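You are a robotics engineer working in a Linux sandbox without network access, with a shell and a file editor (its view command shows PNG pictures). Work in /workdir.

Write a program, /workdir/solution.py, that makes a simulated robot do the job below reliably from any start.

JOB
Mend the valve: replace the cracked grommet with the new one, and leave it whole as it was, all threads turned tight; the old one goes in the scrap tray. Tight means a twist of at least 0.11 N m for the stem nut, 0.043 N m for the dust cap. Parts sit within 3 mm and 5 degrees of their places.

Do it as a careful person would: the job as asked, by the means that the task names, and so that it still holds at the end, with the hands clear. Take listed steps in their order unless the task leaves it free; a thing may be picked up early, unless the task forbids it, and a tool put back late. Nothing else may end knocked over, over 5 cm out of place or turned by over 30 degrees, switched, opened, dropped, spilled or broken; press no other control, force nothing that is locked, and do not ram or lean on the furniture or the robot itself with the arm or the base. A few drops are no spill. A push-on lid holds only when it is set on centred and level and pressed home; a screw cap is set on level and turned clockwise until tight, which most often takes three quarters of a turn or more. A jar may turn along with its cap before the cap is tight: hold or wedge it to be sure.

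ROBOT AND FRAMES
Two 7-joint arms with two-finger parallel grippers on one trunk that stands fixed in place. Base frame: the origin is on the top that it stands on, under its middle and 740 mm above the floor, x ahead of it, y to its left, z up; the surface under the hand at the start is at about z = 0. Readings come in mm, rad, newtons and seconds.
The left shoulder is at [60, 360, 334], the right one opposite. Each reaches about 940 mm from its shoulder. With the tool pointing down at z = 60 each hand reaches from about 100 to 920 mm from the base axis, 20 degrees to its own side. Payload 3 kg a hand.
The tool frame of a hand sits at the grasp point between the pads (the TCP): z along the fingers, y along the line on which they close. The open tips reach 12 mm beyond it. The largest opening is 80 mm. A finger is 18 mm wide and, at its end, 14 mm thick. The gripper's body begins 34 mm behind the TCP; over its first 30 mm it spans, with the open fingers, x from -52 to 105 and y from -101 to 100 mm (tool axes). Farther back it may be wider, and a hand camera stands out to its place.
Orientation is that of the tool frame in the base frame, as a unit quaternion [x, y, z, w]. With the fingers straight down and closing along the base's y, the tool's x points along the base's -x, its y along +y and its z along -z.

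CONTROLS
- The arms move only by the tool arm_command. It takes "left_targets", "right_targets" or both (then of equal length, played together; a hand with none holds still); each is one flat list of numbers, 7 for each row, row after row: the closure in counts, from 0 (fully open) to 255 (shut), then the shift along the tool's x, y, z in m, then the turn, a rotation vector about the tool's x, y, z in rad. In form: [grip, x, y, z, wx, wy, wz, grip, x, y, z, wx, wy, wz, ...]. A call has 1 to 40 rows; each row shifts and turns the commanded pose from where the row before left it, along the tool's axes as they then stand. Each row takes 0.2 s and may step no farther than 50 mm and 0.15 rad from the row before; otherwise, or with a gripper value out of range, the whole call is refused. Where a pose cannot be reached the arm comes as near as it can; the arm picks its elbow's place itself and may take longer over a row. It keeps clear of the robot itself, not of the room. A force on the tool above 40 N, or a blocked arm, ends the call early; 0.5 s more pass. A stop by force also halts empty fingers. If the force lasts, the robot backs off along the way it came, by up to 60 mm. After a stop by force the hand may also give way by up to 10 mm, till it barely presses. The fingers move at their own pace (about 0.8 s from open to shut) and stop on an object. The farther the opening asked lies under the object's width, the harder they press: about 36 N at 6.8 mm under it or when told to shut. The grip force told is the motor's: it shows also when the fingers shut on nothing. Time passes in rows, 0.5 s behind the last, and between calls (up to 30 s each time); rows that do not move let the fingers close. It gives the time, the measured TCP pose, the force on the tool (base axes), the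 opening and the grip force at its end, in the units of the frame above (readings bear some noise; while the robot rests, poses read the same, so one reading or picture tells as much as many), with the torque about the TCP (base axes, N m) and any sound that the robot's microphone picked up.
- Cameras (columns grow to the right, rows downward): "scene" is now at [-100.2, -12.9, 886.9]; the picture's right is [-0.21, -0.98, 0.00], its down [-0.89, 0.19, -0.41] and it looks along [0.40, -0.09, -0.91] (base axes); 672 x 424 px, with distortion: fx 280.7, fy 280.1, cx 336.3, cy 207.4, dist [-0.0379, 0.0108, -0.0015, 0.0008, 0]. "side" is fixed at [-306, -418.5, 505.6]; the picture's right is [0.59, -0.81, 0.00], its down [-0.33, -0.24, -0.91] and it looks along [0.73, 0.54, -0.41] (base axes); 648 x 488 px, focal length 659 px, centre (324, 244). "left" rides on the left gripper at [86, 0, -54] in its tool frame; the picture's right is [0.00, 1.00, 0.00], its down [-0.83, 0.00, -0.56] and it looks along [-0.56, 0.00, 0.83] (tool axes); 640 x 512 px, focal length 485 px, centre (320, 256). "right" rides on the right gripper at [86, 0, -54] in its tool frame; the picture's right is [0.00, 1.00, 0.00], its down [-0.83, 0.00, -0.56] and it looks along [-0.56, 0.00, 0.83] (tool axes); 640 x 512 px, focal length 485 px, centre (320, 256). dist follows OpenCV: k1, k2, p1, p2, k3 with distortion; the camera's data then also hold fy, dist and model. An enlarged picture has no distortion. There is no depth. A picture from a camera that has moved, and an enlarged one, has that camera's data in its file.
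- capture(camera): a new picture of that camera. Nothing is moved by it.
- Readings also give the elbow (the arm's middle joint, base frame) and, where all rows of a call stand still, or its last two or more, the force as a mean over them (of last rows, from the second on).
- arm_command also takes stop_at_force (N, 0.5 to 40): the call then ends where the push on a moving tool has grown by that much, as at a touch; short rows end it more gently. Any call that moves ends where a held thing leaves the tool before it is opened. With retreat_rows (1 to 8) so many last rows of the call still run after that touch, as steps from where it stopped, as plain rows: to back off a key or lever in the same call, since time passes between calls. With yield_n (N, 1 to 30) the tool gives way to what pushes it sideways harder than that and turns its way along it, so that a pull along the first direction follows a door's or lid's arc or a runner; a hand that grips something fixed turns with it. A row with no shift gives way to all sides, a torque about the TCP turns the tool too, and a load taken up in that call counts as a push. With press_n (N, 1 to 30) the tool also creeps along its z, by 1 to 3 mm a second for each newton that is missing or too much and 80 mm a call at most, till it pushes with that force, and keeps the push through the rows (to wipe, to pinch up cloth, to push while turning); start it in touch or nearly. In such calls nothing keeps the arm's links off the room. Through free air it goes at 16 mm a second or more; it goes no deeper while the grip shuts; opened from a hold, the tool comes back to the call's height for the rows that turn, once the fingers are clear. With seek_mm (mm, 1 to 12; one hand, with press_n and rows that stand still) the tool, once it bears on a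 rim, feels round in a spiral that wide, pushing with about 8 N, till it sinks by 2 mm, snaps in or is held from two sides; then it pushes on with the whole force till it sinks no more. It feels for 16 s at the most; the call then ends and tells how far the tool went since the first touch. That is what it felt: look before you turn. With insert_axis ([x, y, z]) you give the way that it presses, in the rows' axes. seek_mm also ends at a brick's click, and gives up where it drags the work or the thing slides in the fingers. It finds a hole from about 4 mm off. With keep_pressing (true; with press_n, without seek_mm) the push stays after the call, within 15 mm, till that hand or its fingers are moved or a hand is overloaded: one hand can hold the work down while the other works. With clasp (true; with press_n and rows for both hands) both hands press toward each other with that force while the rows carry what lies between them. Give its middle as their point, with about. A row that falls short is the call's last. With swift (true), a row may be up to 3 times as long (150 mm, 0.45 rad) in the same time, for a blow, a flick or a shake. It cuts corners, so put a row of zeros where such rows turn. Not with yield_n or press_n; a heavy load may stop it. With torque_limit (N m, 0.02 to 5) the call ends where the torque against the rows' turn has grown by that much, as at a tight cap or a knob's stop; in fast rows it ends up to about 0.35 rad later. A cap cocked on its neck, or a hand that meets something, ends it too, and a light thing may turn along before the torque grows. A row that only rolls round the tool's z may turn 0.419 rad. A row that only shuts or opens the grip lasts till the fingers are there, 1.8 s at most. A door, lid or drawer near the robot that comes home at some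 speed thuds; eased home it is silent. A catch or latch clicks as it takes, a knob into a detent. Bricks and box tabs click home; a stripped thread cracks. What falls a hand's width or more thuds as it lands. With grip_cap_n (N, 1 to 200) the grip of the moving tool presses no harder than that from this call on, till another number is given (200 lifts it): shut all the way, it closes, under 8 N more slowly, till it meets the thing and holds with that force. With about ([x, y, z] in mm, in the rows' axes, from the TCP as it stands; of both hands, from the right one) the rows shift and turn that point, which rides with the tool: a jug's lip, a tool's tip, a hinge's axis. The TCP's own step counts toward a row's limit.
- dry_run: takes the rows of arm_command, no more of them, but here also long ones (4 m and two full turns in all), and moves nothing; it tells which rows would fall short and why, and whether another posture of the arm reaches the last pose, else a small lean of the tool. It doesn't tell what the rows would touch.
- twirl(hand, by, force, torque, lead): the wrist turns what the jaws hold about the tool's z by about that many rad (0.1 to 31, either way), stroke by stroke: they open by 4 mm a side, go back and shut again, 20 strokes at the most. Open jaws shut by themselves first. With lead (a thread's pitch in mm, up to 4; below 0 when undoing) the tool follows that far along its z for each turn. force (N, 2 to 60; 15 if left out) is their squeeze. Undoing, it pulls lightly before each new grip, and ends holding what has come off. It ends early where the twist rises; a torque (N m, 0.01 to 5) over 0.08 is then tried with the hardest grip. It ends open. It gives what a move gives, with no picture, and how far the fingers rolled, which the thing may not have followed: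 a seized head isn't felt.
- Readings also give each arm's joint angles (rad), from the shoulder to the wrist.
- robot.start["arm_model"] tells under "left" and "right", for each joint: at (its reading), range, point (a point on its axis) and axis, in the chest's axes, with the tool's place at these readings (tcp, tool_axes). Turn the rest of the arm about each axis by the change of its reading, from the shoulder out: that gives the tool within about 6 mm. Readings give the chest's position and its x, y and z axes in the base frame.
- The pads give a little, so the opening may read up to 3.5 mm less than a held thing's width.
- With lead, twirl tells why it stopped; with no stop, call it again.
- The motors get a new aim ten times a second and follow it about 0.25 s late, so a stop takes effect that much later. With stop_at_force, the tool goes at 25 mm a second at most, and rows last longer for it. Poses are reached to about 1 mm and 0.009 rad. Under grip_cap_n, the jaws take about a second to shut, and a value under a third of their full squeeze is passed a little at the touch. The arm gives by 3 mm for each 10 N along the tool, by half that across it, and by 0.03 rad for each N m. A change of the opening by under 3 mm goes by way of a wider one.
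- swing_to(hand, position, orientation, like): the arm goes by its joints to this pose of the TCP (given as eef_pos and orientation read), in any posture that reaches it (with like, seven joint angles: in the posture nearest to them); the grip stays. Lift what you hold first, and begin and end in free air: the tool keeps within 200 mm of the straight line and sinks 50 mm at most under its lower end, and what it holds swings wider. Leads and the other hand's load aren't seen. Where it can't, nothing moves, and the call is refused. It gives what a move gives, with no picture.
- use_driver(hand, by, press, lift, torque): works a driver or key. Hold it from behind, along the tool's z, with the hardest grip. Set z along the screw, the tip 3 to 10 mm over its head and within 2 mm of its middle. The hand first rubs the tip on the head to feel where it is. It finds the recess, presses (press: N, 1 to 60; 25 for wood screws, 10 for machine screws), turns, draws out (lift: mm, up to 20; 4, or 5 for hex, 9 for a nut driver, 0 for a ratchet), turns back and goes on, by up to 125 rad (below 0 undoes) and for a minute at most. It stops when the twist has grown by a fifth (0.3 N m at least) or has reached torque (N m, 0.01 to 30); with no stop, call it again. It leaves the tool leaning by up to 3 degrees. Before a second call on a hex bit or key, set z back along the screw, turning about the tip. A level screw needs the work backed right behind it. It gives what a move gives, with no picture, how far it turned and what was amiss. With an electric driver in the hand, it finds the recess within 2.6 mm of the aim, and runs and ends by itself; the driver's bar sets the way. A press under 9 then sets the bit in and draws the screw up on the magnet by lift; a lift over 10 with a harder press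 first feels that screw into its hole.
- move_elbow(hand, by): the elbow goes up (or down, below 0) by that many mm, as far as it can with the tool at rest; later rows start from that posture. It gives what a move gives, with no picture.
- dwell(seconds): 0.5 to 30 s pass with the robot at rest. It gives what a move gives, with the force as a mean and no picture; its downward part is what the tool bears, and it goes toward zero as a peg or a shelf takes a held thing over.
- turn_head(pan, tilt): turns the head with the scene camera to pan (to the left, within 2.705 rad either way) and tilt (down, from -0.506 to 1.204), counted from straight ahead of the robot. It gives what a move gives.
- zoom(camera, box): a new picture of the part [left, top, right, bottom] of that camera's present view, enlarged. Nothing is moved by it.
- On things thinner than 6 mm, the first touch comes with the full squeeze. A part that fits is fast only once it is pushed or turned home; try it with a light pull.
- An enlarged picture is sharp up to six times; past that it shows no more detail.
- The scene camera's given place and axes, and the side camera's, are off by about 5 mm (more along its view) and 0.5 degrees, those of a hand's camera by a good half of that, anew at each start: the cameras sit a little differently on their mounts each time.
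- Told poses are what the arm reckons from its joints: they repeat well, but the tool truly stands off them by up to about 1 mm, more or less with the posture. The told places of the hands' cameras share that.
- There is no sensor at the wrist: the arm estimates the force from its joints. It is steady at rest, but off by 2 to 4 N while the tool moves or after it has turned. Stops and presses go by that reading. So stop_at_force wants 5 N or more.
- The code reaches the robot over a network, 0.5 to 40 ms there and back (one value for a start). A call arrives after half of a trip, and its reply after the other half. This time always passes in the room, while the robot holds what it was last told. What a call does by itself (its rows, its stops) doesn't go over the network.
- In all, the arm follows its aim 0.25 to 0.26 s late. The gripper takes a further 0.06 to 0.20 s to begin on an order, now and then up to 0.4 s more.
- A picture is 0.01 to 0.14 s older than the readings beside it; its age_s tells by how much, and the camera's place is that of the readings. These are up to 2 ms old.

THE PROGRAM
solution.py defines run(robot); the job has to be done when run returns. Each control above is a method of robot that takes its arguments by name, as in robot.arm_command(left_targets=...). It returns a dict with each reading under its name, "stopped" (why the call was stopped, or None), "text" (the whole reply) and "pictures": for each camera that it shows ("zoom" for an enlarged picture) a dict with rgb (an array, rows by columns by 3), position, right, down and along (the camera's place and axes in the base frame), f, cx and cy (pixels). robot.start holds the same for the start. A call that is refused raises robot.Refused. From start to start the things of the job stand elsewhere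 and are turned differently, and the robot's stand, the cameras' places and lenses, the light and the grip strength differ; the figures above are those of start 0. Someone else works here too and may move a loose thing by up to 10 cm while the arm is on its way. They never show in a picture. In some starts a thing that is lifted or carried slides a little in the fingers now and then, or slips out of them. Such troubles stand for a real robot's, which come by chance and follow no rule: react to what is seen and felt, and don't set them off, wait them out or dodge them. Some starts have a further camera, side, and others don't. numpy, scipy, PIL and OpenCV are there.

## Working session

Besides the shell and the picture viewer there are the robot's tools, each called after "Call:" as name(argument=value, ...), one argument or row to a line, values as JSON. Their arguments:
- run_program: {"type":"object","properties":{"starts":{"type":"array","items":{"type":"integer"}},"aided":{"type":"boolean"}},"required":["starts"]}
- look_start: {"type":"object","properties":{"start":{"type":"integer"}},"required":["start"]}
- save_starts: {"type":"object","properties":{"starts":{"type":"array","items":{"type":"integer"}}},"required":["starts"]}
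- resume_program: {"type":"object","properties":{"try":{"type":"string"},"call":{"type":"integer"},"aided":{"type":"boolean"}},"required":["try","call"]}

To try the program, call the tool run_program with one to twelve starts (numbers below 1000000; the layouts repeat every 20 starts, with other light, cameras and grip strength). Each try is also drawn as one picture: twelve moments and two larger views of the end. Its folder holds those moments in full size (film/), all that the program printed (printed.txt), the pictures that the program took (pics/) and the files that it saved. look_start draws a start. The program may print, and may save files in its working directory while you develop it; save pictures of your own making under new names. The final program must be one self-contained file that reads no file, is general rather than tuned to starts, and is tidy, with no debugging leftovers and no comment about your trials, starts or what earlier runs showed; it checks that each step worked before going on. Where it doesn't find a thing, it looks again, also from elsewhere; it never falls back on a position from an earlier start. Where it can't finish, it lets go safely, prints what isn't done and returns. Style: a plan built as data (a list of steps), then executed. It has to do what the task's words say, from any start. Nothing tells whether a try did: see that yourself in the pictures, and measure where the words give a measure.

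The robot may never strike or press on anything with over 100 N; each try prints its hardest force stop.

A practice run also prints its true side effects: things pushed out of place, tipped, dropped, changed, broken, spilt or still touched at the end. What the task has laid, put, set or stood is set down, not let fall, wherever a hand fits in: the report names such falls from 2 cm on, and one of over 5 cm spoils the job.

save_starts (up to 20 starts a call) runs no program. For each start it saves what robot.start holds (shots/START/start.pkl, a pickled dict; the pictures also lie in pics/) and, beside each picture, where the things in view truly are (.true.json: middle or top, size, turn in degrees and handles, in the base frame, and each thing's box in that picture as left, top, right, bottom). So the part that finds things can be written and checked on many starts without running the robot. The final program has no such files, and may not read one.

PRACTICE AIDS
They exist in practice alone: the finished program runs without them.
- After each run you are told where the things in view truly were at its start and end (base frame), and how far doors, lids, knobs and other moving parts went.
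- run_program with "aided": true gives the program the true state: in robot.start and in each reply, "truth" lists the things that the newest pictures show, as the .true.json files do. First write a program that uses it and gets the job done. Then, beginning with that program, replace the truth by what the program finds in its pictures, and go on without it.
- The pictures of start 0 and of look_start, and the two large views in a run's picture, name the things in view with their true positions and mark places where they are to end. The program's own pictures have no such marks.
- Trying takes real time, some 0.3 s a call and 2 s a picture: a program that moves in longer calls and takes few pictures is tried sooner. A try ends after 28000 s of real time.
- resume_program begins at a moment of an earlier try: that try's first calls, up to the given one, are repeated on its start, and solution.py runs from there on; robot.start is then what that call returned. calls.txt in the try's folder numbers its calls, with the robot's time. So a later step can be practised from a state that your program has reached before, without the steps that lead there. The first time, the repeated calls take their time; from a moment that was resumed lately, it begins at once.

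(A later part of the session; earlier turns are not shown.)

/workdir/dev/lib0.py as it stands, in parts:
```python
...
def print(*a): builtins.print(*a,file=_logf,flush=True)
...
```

```bash
cd /workdir && ls && ls dev runs && cat dev/lib0.py && cat dev/e11.py
```

```text
dev
last.sh
mont.py
pics
runs
shots
solution.py
start0
dev:
e1.py
e10.py
e11.py
e2.py
e3.py
e4.py
e5.py
e6.py
e7.py
e8.py
e9.py
lib0.py

runs:
002_start0
003_start0
004_start0
005_start0
006_start0
007_start0
008_start0
009_start0
010_start0
011_start0
012_start0
013_start0
014_start1
014_start2
014_start3
014_start4
014_start5
014_start6
015_start10
015_start11
015_start12
015_start13
015_start14
015_start15
015_start16
015_start17
015_start19
015_start7
015_start8
015_start9
import numpy as np, math, pickle, os
from scipy.spatial.transform import Rotation as Rot
np.set_printoptions(precision=2,suppress=True,linewidth=200)
DOWN=np.diag([-1.,1,-1])
def down(yaw): return Rot.from_euler('z',yaw,degrees=True).as_matrix()@DOWN
class Arm:
    def __init__(s,robot,side):
        s.robot=robot;s.side=side;s.grip=0 if robot.start[side+'_width']>79 else 255;s.read(robot.start)
    def read(s,r):
        s.r=r
        s.p=np.array(r[s.side+'_eef_pos']);s.R=Rot.from_quat(r[s.side+'_orientation']).as_matrix()
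        s.w=r[s.side+'_width'];s.f=np.array(r[s.side+'_wrist_force']);s.tq=np.array(r[s.side+'_torque']);s.q=np.array(r[s.side+'_joint angles'])
        return r
    def log(s,tag):
        e=Rot.from_matrix(s.R@DOWN).as_euler('zyx',degrees=True)
        extra=[l for l in s.r['text'].split('\n') if not l.startswith(('left_','right_','chest','head','time','right joints','left joints','stops so far','stopped in'))]
        print(tag,'t',s.r['time'],'p',s.p,'e',e,'w',s.w,'ff',s.r[s.side+'_finger_force'],'F',s.f,'Tz',s.r[s.side+'_torque'][2],(s.r['stopped'] or '')[:100],extra or '')
    def rows(s,p,R,step=40,turn=0.14,grip=None,p0=None,R0=None):
        if grip is not None: s.grip=grip
        p0=s.p if p0 is None else p0; R0=s.R if R0 is None else R0
        p=np.array(p,float)
        rv=Rot.from_matrix(R0.T@R).as_rotvec()
        n=max(1,int(np.ceil(max(np.linalg.norm(p-p0)/step,np.linalg.norm(rv)/turn))))
        out=[];Rk=R0
        for k in range(n):
            out+=[s.grip,*(Rk.T@(p-p0)/n/1000),*(rv/n)]
            Rk=Rk@Rot.from_rotvec(rv/n).as_matrix()
        return [float(x) for x in out]
    def cmd(s,rows,**kw):
        return s.read(s.robot.arm_command(**{s.side+'_targets':rows},**kw))
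    def go(s,p,R,step=40,turn=0.14,grip=None,**kw):
        return s.cmd(s.rows(p,R,step,turn,grip),**kw)
    def jaws(s,w,**kw):
        s.grip=int(round(255*(1-w/80)))
        return s.cmd([s.grip,0,0,0,0,0,0],**kw)
def proj(c,P):
    d=np.array(P,float)-c['position'];z=d@c['along']
    return np.array([c['cx']+c['f']*(d@c['right'])/z,c['cy']+c.get('fy',c['f'])*(d@c['down'])/z])
def sidezoom(robot,P,half=40,cam=None):
    c=cam or pickle.load(open('/workdir/shots/0/start.pkl','rb'))['pictures']['side'];u,v=proj(c,P)
    return robot.zoom(camera='side',box=[u-half*4/3,v-half,u+half*4/3,v+half])
def truth(r,names=('dust cap','stem nut','seat washer','cracked grommet','new grommet')):
    print('   truth',[(t['name'][-3:],*[int(x) for x in t['centre']],int(t['yaw']),t['tilt']) for t in r.get('truth',[]) if t['name'] in names])
def exact(a,p,R,n=3,tol=0.25,**kw):
    for k in range(n):
        a.go(p,R,**kw)
        if np.linalg.norm(a.p-p)<tol: break
def quiet():
    print(' '*1900)
def cnt(w): return int(round(255*(1-w/80)))
def row(g,x=0,y=0,z=0,rz=0): return [g,x/1000,y/1000,z/1000,0,0,rz]
def roll(g,ang):
    n=int(np.ceil(abs(ang)/0.41));return row(g,rz=ang/n)*n

def hz(robot): return robot.zoom(camera='right',box=[170,280,450,512])
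def desc(a,xy,z,yaw,grip=None):
    a.go([*xy,max(z+30,130)],down(yaw),grip=grip)
    a.go([*xy,z+15],down(yaw),step=15)
    a.go([*xy,z],down(yaw),step=5);a.log('at')
import builtins
_logf=open('log.txt','w')
def print(*a): builtins.print(*a,file=_logf,flush=True)
def quiet(): pass
import cv2
def T(r,n):
    for t in r['truth']:
        if t['name']==n: return np.array(t.get('centre',t.get('top'))),t
    return None,None
def sproj(c,P):
    Rm=np.array([c['right'],c['down'],c['along']]);d=Rm@(np.array(P,float)-c['position'])
    K=np.array([[c['f'],0,c['cx']],[0,c['fy'],c['cy']],[0,0,1.]])
    return cv2.projectPoints(d[None],np.zeros(3),np.zeros(3),K,np.array(c['dist'],float))[0].ravel()
def run(robot):
    s=robot.start
    V=T(s,'stem nut')[0];G=T(s,'new grommet')[0];S=T(s,'scrap')[0]
    def score(b): return min(np.hypot(*(V[:2]-b))-15,np.hypot(*(G[:2]-b)),np.hypot(*(S[:2]-b))+50)
    side='right' if score([60,-360])>=score([60,360]) else 'left'
    sg=1 if side=='right' else -1
    o=Arm(robot,'left' if sg>0 else 'right');a=Arm(robot,side)
    print(side)
    o.go([o.p[0],o.p[1],400],o.R);o.go([480,sg*480,400],down(0))
    c=s['pictures']['scene']
    u,v=sproj(c,[260,50,0]);robot.zoom(camera='scene',box=[u-130,v-100,u+130,v+64])
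    def lg(t): a.log(t);print('      q',a.q)
    a.go([a.p[0],a.p[1],max(a.p[2],340)],a.R)
    Y=down(90*sg)
    a.go([V[0],V[1],340],Y);lg('hi')
    a.go([V[0],V[1],190],Y);robot.capture(camera=side)
    a.go([V[0],V[1],130],Y);lg('valve');robot.capture(camera=side)
    robot.zoom(camera=side,box=[220,270,420,430])
    a.go([S[0]+20,S[1]+30*sg,130],Y);lg('tray');r=robot.capture(camera=side)
    a.go([G[0],G[1],130],Y,grip=cnt(30));lg('over');r=robot.capture(camera=side)
    G2=T(r,'new grommet')[0];print('G',G,G2);G=G2
    L,Lt=T(s,'leaflet');n=np.array([-math.sin(math.radians(Lt['yaw'])),math.cos(math.radians(Lt['yaw']))])
    best=None
    for yw in (90,60,120,30,150,0,180):
        Rr=down(yw*sg)
        pts=np.array([[x,y,0] for x in (-33,0,33) for y in range(-100,101,20)]+[[x,y,0] for x in (50,70,105) for y in (-20,20)])@Rr.T+G
        if ((pts[:,:2]-L[:2])@n).max()>-96+25 or np.hypot(*(pts[:,:2]-V[:2]).T).min()<35: continue
        rows=a.rows([G[0],G[1],130],Rr)+a.rows([G[0],G[1],24],Rr,p0=np.array([G[0],G[1],130]),R0=Rr)
        d=robot.dry_run(**{side+'_targets':rows});print(yw,{k:v for k,v in d.items() if k not in('truth','pictures')})
        if 'short' not in d['text'] or 'no row' in d['text']: best=Rr;break
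    if best is None: quiet();return
    a.go([G[0],G[1],130],best)
    a.go([G[0],G[1],55],best);r=robot.zoom(camera=side,box=[170,280,450,512]);G=T(r,'new grommet')[0]
    a.go([G[0],G[1],45],best,step=10);a.go([G[0],G[1],26],best,step=5);lg('at')
    a.cmd(row(255),grip_cap_n=200);a.grip=255;a.log('shut')
    for k in range(8):
        r=a.go([G[0],G[1],[130,50][k%2]],best,step=10)
        g,t=T(r,'new grommet')
        print('  ',r['time'],a.w,r[side+'_finger_force'],None if g is None else (g-a.p,t['tilt']),r['stopped'] or '',[l for l in r['text'].split('\n') if not l.startswith(('left','right','chest','head','time','stop'))])
    robot.zoom(camera=side,box=[170,280,450,512])
    quiet()
```

```bash
cd /workdir && ls shots/0 shots/0/pics && cat shots/0/pics/*scene*.true.json && cat shots/0/pics/000_scene.json; ls runs/014_start1 runs/014_start1/pics; cat mont.py last.sh
```

```text
shots/0:
pics
start.pkl

shots/0/pics:
000_left.json
000_left.png
000_left.true.json
000_right.json
000_right.png
000_right.true.json
000_scene.json
000_scene.png
000_scene.true.json
000_side.json
000_side.png
000_side.true.json
{"time_s": 0.0, "things": [{"name": "new grommet", "centre": [287.0, -8.0, 20.0], "size": [17.0, 17.0, 8.0], "yaw": -80.0, "tilt": 0, "foot_top_z": [16.0, 24.0]}, {"name": "seat washer", "centre": [250.0, 100.0, 68.0], "size": [19.0, 19.0, 4.0], "yaw": -90.0, "tilt": 0, "foot_top_z": [66.0, 70.0]}, {"name": "stem nut", "centre": [250.0, 100.0, 78.0], "size": [15.0, 17.0, 15.0], "yaw": -90.0, "tilt": 0, "foot_top_z": [70.0, 85.0]}, {"name": "dust cap", "centre": [250.0, 100.0, 97.0], "size": [13.0, 13.0, 13.0], "yaw": -90.0, "tilt": 0, "foot_top_z": [90.0, 103.0]}, {"name": "cracked grommet", "centre": [250.0, 100.0, 62.0], "size": [17.0, 17.0, 8.0], "yaw": -90.0,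 "tilt": 0, "foot_top_z": [58.0, 66.0]}, {"name": "scrap", "top": [270.0, -160.0, 4.0], "size": [114.0, 84.0], "yaw": -90.0}, {"name": "leaflet", "centre": [472.0, 152.0, 133.0], "size": [420.0, 193.0, 265.0], "yaw": -99.0, "tilt": 0, "foot_top_z": [0.0, 265.0], "box": [169, 112, 319, 203]}, {"name": "peg stand", "centre": [250.0, 300.0, 13.0], "size": [170.0, 50.0, 25.0], "yaw": -90.0, "tilt": 0, "foot_top_z": [0.0, 25.0], "box": [196, 228, 249, 254]}]}{"position": [-100.2, -12.9, 886.9], "right": [-0.2108, -0.9775, 0.0], "down": [-0.8919, 0.1923, -0.4094], "along": [0.4002, -0.0863, -0.9124], "f": 280.7, "cx": 336.3, "cy": 207.4, "fy": 280.1, "dist": [-0.0379, 0.0108, -0.0015, 0.0008, 0], "model": "radial", "age_s": 0.086}runs/014_start1:
calls.txt
film
film.png
pics
printed.txt
solution.py

runs/014_start1/pics:
000_left.json
000_left.png
000_right.json
000_right.png
000_scene.json
000_scene.png
000_side.json
000_side.png
003_zoom.json
003_zoom.png
008_right.json
008_right.png
010_right.json
010_right.png
011_zoom.json
011_zoom.png
013_right.json
013_right.png
016_right.json
016_right.png
020_zoom.json
020_zoom.png
035_zoom.json
035_zoom.png
import sys,glob
from PIL import Image, ImageDraw
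def mont(files,out,cols=3,scale=1.0):
    ims=[Image.open(f).convert('RGB') for f in files]
    w=int(max(i.width for i in ims)*scale);h=int(max(i.height for i in ims)*scale)
    rows=(len(ims)+cols-1)//cols
    W=Image.new('RGB',(w*cols,h*rows))
    for k,(i,f) in enumerate(zip(ims,files)):
        i=i.resize((int(i.width*scale),int(i.height*scale)),Image.LANCZOS)
        ImageDraw.Draw(i).text((3,3),f.split('/')[-1],fill=(255,255,0))
        W.paste(i,(w*(k%cols),h*(k//cols)))
    W.save(out)
if __name__=='__main__':
    mont(sys.argv[4:],sys.argv[1],int(sys.argv[2]),float(sys.argv[3]))
#!/bin/bash
# usage: last.sh cols scale
cd /workdir; d=$(ls -d runs/* | tail -1); echo $d; date; sed 's/ *$//' $d/log.txt $d/printed.txt | cut -c1-420;  python3 mont.py pics/a.png ${1:-4} ${2:-0.6} $(ls $d/pics/*.png | grep -v /000_)
```

```bash
cd /workdir && python3 mont.py pics/a.png 3 0.9 runs/014_start{1,2,3,4,5,6}/pics/003_zoom.png && python3 mont.py pics/b.png 4 0.7 runs/014_start1/pics/0{08,10,11,13,16,20,35}*.png runs/014_start1/pics/000_scene.png; python3 - <<'E'
import pickle
s=pickle.load(open('/workdir/shots/0/start.pkl','rb'))
print({k:(v if k not in('pictures','text') else None) for k,v in s.items()})
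print({k:v for k,v in s['pictures']['scene'].items() if k!='rgb'})
print({k:v for k,v in s['pictures']['right'].items() if k!='rgb'})
E
cat runs/014_start1/pics/003_zoom.json runs/014_start1/pics/011_zoom.json
```

```text
{'stopped': None, 'text': None, 'time': 0.0, 'left_eef_pos': [498.2, 289.5, 350.1], 'left_orientation': [0.0, 1.0, 0.0, 0.0], 'left_wrist_force': [0.0, 0.0, 0.0], 'left_torque': [0.0, 0.0, 0.0], 'left_width': 80.0, 'left_finger_force': 0.0, 'left_joint angles': [0.082, -0.328, 0.072, 2.374, 0.026, 1.096, 0.138], 'left_elbow': [36.1, 356.0, 660.1], 'right_eef_pos': [582.3, -101.4, 380.2], 'right_orientation': [0.0, 1.0, 0.0, 0.0], 'right_wrist_force': [0.0, 0.0, 0.0], 'right_torque': [0.0, 0.0, 0.0], 'right_width': 80.0, 'right_finger_force': 0.1, 'right_joint angles': [0.377, 0.075, 0.086, 1.85, -0.007, 1.218, 0.466], 'right_elbow': [156.0, -315.0, 642.9], 'chest position': [-0.2, 0.1, 334.0], 'chest axes': [[1.0, 0.0, 0.0], [0.0, 1.0, 0.0], [0.0, 0.0, 1.0]], 'head pan, tilt': [-0.213, 1.148], 'pictures': None, 'arm_model': {'left': {'at': [0.08221, -0.3276, 0.07173, 2.37347, 0.0267, 1.09537, 0.13806], 'range': [[-2.86234, 2.86234], [-1.72788, 1.72788], [-2.86234, 2.86234], [0.10472, 3.03687], [-2.86234, 2.86234], [-0.57596, 3.12414], [-3.64774, 2.07694]], 'point': [[60.0, 360.0, 0.0], [60.0, 360.0, 0.0], [-41.4, 368.3, 299.2], [35.8, 356.1, 325.7], [411.0, 301.7, 223.2], [411.0, 301.7, 223.2], [498.2, 289.6, 116.1]], 'axis': [[0.0, 0.0, -1.0], [0.082, 0.9966, 0.0], [0.3207, -0.0264, -0.9468], [0.1494, 0.9885, 0.023], [-0.8805, 0.1224, 0.458], [0.1373, 0.9905, -0.0007], [0.0004, 0.0006, 1.0]], 'slides': [False, False, False, False, False, False, False], 'tcp': [498.1, 289.5, 16.1], 'tool_axes': [[-1.0, -0.0002, 0.0004], [-0.0002, 1.0, -0.0006], [-0.0004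, -0.0006, -1.0]]}, 'right': {'at': [0.37664, 0.07522, 0.08604, 1.8497, -0.0075, 1.21754, 0.46565], 'range': [[-2.86234, 2.86234], [-1.72788, 1.72788], [-2.86234, 2.86234], [0.10472, 3.03687], [-2.86234, 2.86234], [-0.57596, 3.12414], [-3.64774, 2.07694]], 'point': [[60.0, -360.0, 0.0], [60.0, -360.0, 0.0], [82.1, -351.3, 315.1], [155.7, -314.5, 309.0], [503.5, -140.8, 253.4], [503.5, -140.8, 253.4], [582.1, -101.4, 146.3]], 'axis': [[0.0, 0.0, 1.0], [-0.3678, 0.9299, 0.0], [0.0698, 0.0276, 0.9972], [-0.4461, 0.895, 0.0065], [0.8386, 0.4205, -0.3464], [-0.4485, 0.8938, -0.0006], [-0.0002, -0.0008, -1.0]], 'slides': [False, False, False, False, False, False, False], 'tcp': [582.1, -101.5, 46.3], 'tool_axes': [[-1.0, 0.0005, 0.0002], [0.0005, 1.0, -0.0008], [-0.0002, -0.0008, -1.0]]}}}
{'position': array([-100.2,  -12.9,  886.9]), 'right': array([-0.2108, -0.9775,  0.    ]), 'down': array([-0.8919,  0.1923, -0.4094]), 'along': array([ 0.4002, -0.0863, -0.9124]), 'f': 280.7, 'cx': 336.3, 'cy': 207.4, 'fy': 280.1, 'dist': array([-0.0379,  0.0108, -0.0015,  0.0008,  0.    ]), 'model': 'radial', 'age_s': 0.086}
{'position': array([ 496.1, -101.1,  433.7]), 'right': array([1.3e-03, 1.0e+00, 3.0e-04]), 'down': array([ 0.8268, -0.0013,  0.5624]), 'along': array([ 5.624e-01, -4.000e-04, -8.268e-01]), 'f': 485.0, 'cx': 320.0, 'cy': 256.0, 'age_s': 0.077}
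{"position": [-94.7, -12.2, 891.5], "right": [-0.1844, -0.9829, 0.0], "down": [-0.8648, 0.1622, -0.4752], "along": [0.4671, -0.0876, -0.8799], "f": 710.9, "cx": 434.0, "cy": 159.7, "age_s": 0.045}{"position": [250.4, 63.5, 182.8], "right": [-1.0, 0.0033, 0.0002], "down": [0.0028, 0.8242, 0.5664], "along": [0.0017, 0.5664, -0.8242], "f": 1552.0, "cx": 320.0, "cy": -44.8, "age_s": 0.041}
```

View /workdir/pics/a.png

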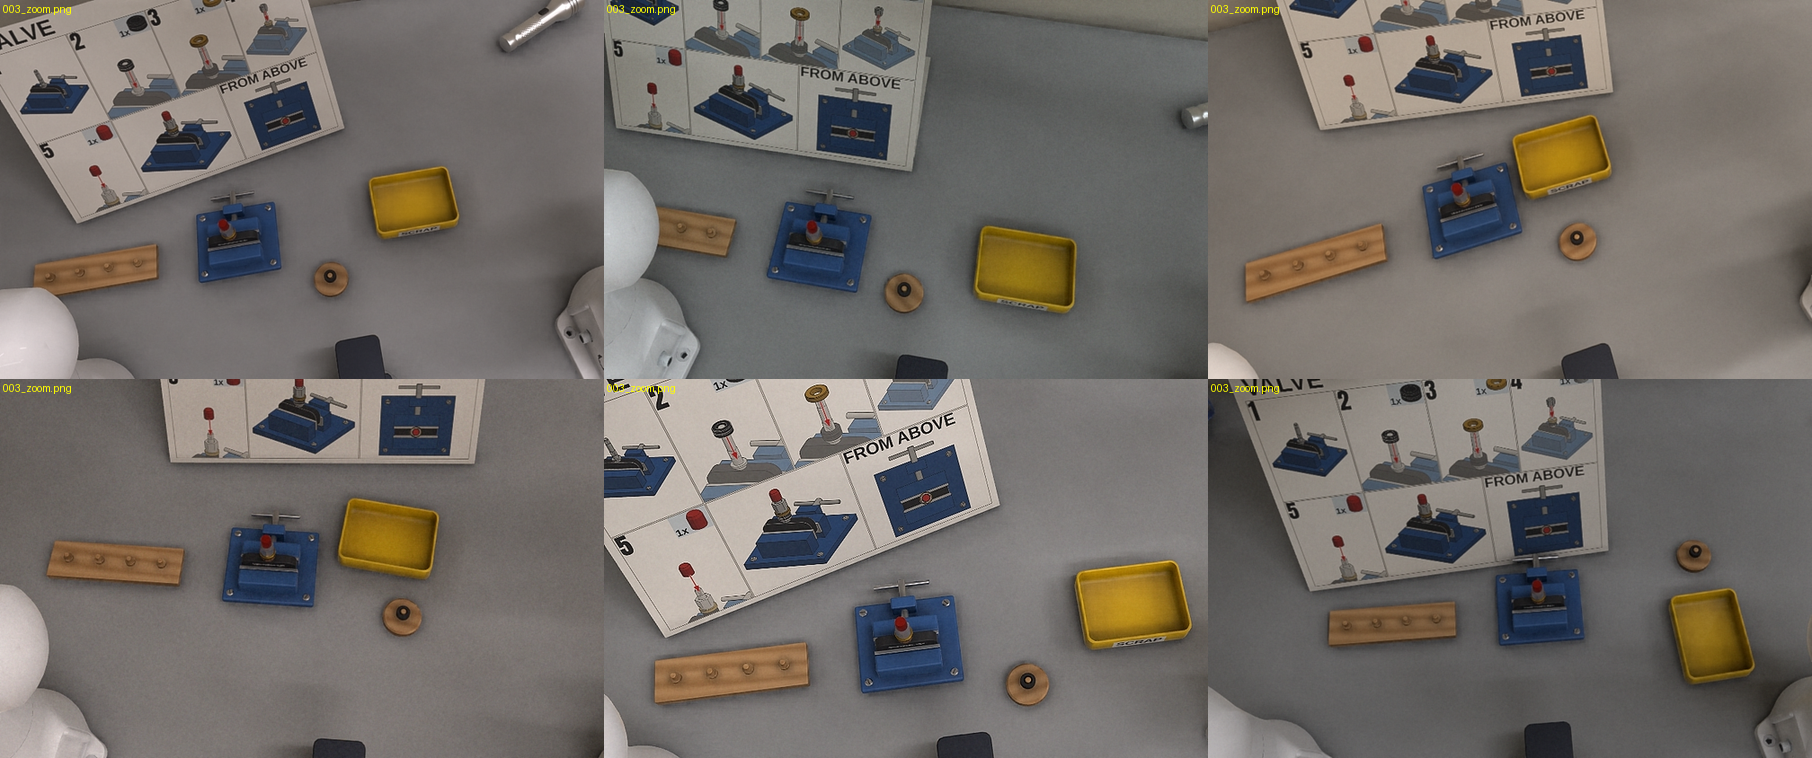

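View /workdir/pics/b.png

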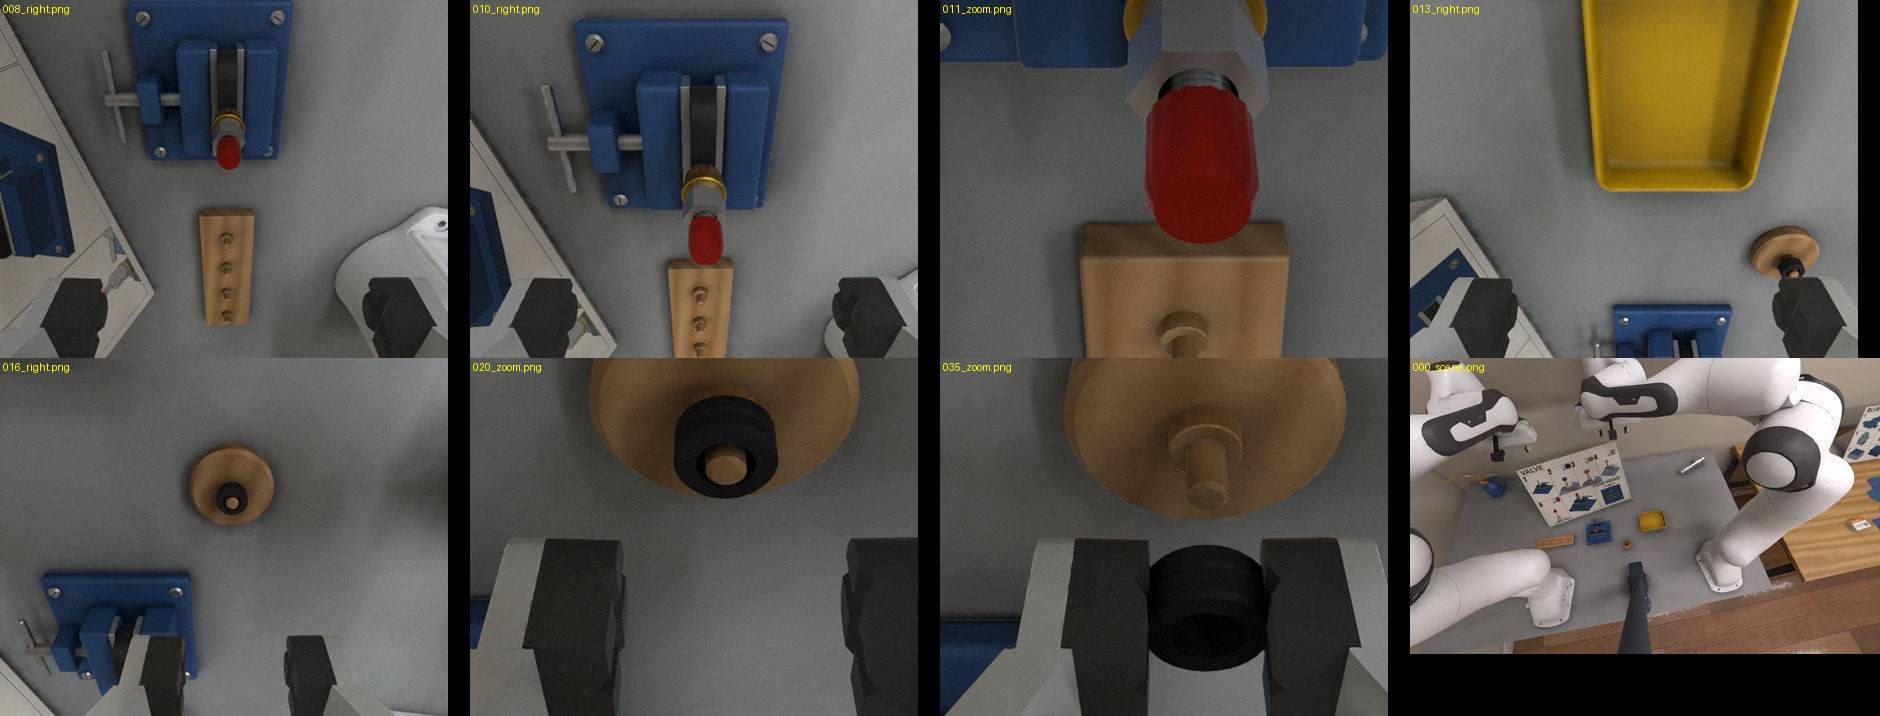

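```bash
cd /workdir && ls runs/00{5,6,8,9}_start0/pics | grep png | tr '\n' ' '; python3 mont.py pics/a.png 6 0.5 $(ls runs/00{5,6,8,9}_start0/pics/*.png | grep -v /000_); cat dev/e10.py | head -80
```

```text
000_left.png 000_right.png 000_scene.png 000_side.png 018_zoom.png 020_zoom.png 054_zoom.png 056_zoom.png 057_zoom.png 058_zoom.png 064_zoom.png 067_zoom.png 070_zoom.png 075_zoom.png 080_zoom.png 130_zoom.png 136_zoom.png 138_zoom.png 146_zoom.png 148_zoom.png 151_zoom.png 157_zoom.png 163_zoom.png 167_zoom.png 168_zoom.png 175_right.png 181_zoom.png 185_zoom.png 190_zoom.png 195_right.png 196_right.png 208_zoom.png 223_zoom.png 226_zoom.png 251_zoom.png 285_zoom.png def pyaw(r,n): return [(t['yaw'],t['centre'][2]) for t in r['truth'] if t['name']==n]
def yaw(a): return Rot.from_matrix(a.R@DOWN).as_euler('zyx',degrees=True)[0]
def series(a,g,n,step,name,tag):
    v=[];w=[];y=[]
    for k in range(n):
        r=a.cmd(row(g,rz=step));v.append(r['right_torque'][2]);w.append(a.w);y.append(int(pyaw(r,name)[0][0]))
    print(tag,'mean %.3f sem %.3f'%(np.mean(v),np.std(v)/n**.5),'\n  T',v,'\n  w',w,'\n  yaw',y)
def run(robot):
    a=Arm(robot,'right')
    a.go([280,-50,380],down(45))
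    desc(a,[250.2,99.8],101,115,cnt(25))
    series(a,cnt(25),15,0.005,'dust cap','open')
    a.cmd(row(255),grip_cap_n=200);a.log('shut')
    series(a,255,60,0.015,'dust cap','grip')
    a.cmd(row(cnt(25)))
    series(a,cnt(25),15,0.005,'dust cap','open')
    a.cmd(row(255));a.log('shut')
    a.cmd(row(255,z=-2.5));a.log('pull')
    a.cmd(row(255)*10);a.log('wait')
    a.cmd(row(255,rz=0.1)*10);a.log('rolled');print(pyaw(a.r,'dust cap'))
    quiet()
```

View /workdir/pics/a.png

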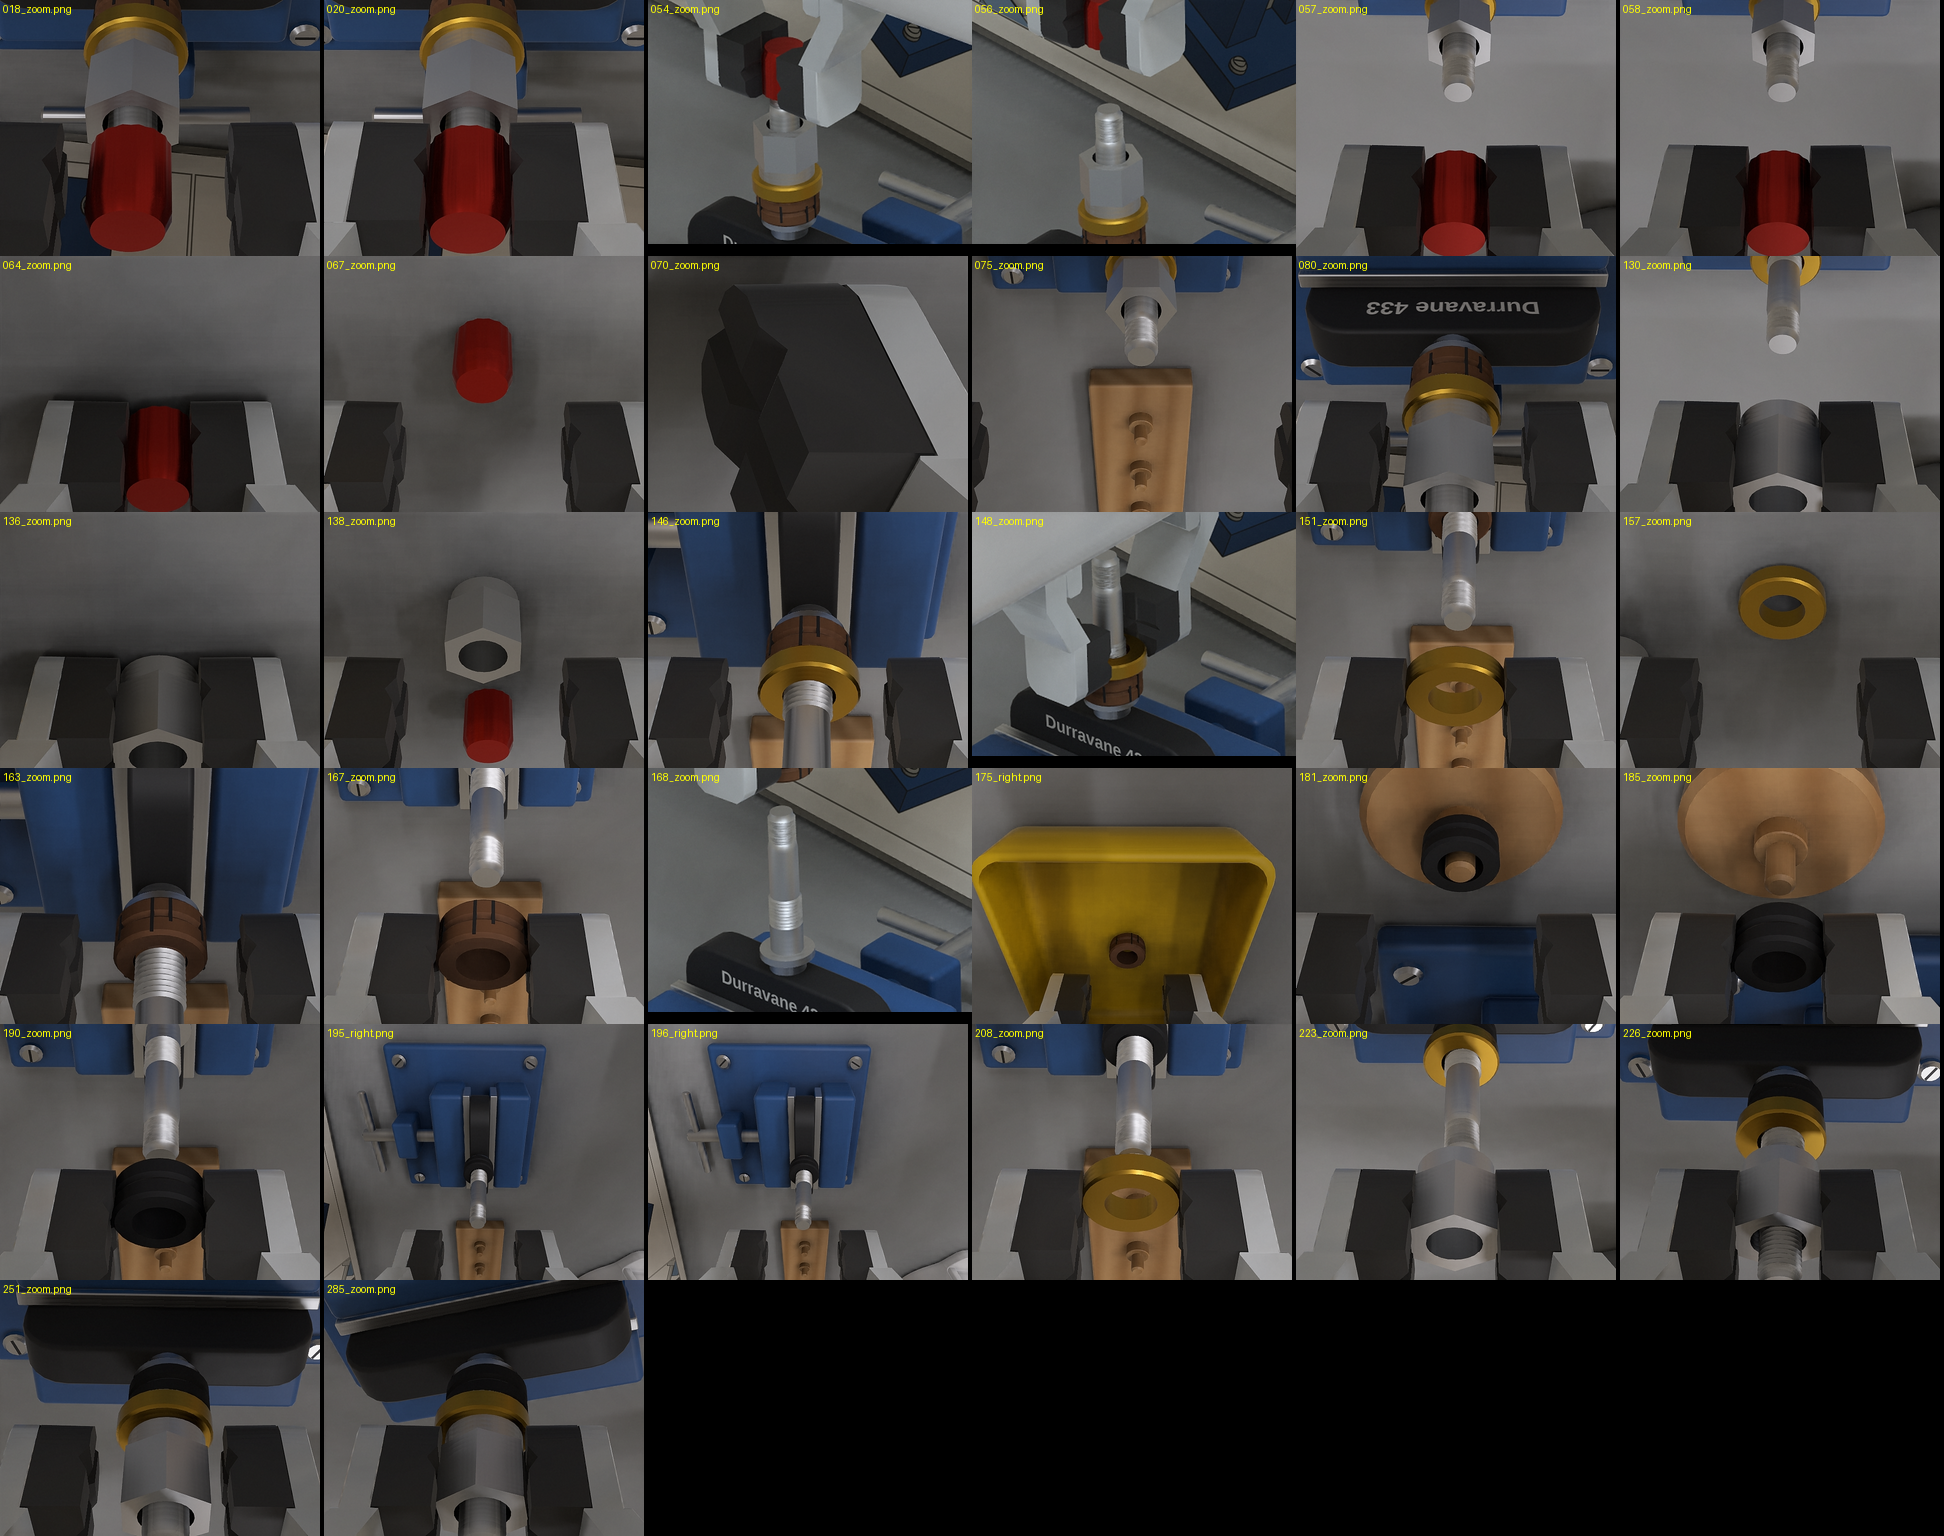

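```bash
mkdir -p /workdir/src && cd /workdir && cat > dev/off.py <<'E'
import json,glob,re,numpy as np,cv2
from PIL import Image
def load(f):
    d=json.load(open(f[:-4]+'.json'));d['rgb']=np.array(Image.open(f).convert('RGB'))
    for k in('position','right','down','along'): d[k]=np.array(d[k])
    return d
def truth(start):
    out={}
    for f in glob.glob(f'/workdir/shots/{start%20}/pics/*.true.json'):
        for t in json.load(open(f))['things']: out[t['name']]=t
    return out
def surveys():
    return sorted([(int(d.split('start')[1]),d) for d in glob.glob('/workdir/runs/01[45]_start*')])
def tile(ims,cols,out,scale=1):
    h=max(i.shape[0] for i in ims);w=max(i.shape[1] for i in ims);rows=-(-len(ims)//cols)
    W=np.zeros((h*rows,w*cols,3),np.uint8)
    for k,i in enumerate(ims): W[h*(k//cols):h*(k//cols)+i.shape[0],w*(k%cols):w*(k%cols)+i.shape[1]]=i
    if scale!=1: W=cv2.resize(W,None,fx=scale,fy=scale,interpolation=cv2.INTER_AREA)
    Image.fromarray(W).save(out)
E
cat > dev/t1.py <<'E'
import sys;sys.path.insert(0,'dev')
from off import *
ims=[]
for s,d in surveys():
    c=load(d+'/pics/003_zoom.png')
    X,Y=np.meshgrid(np.arange(600,-20,-1.),np.arange(520,-420,-1.),indexing='ij')
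    P=np.stack([X,Y,0*X],-1)-c['position'];z=P@c['along']
    u=c['cx']+c['f']*(P@c['right'])/z;v=c['cy']+c['f']*(P@c['down'])/z
    m=cv2.remap(c['rgb'],u.astype('f4'),v.astype('f4'),cv2.INTER_LINEAR)
    cv2.putText(m,str(s),(10,60),0,2,(255,255,0),3)
    ims.append(m)
tile(ims,4,'pics/a.png',0.5)
E
python3 dev/t1.py
```

```text
(no output)
```

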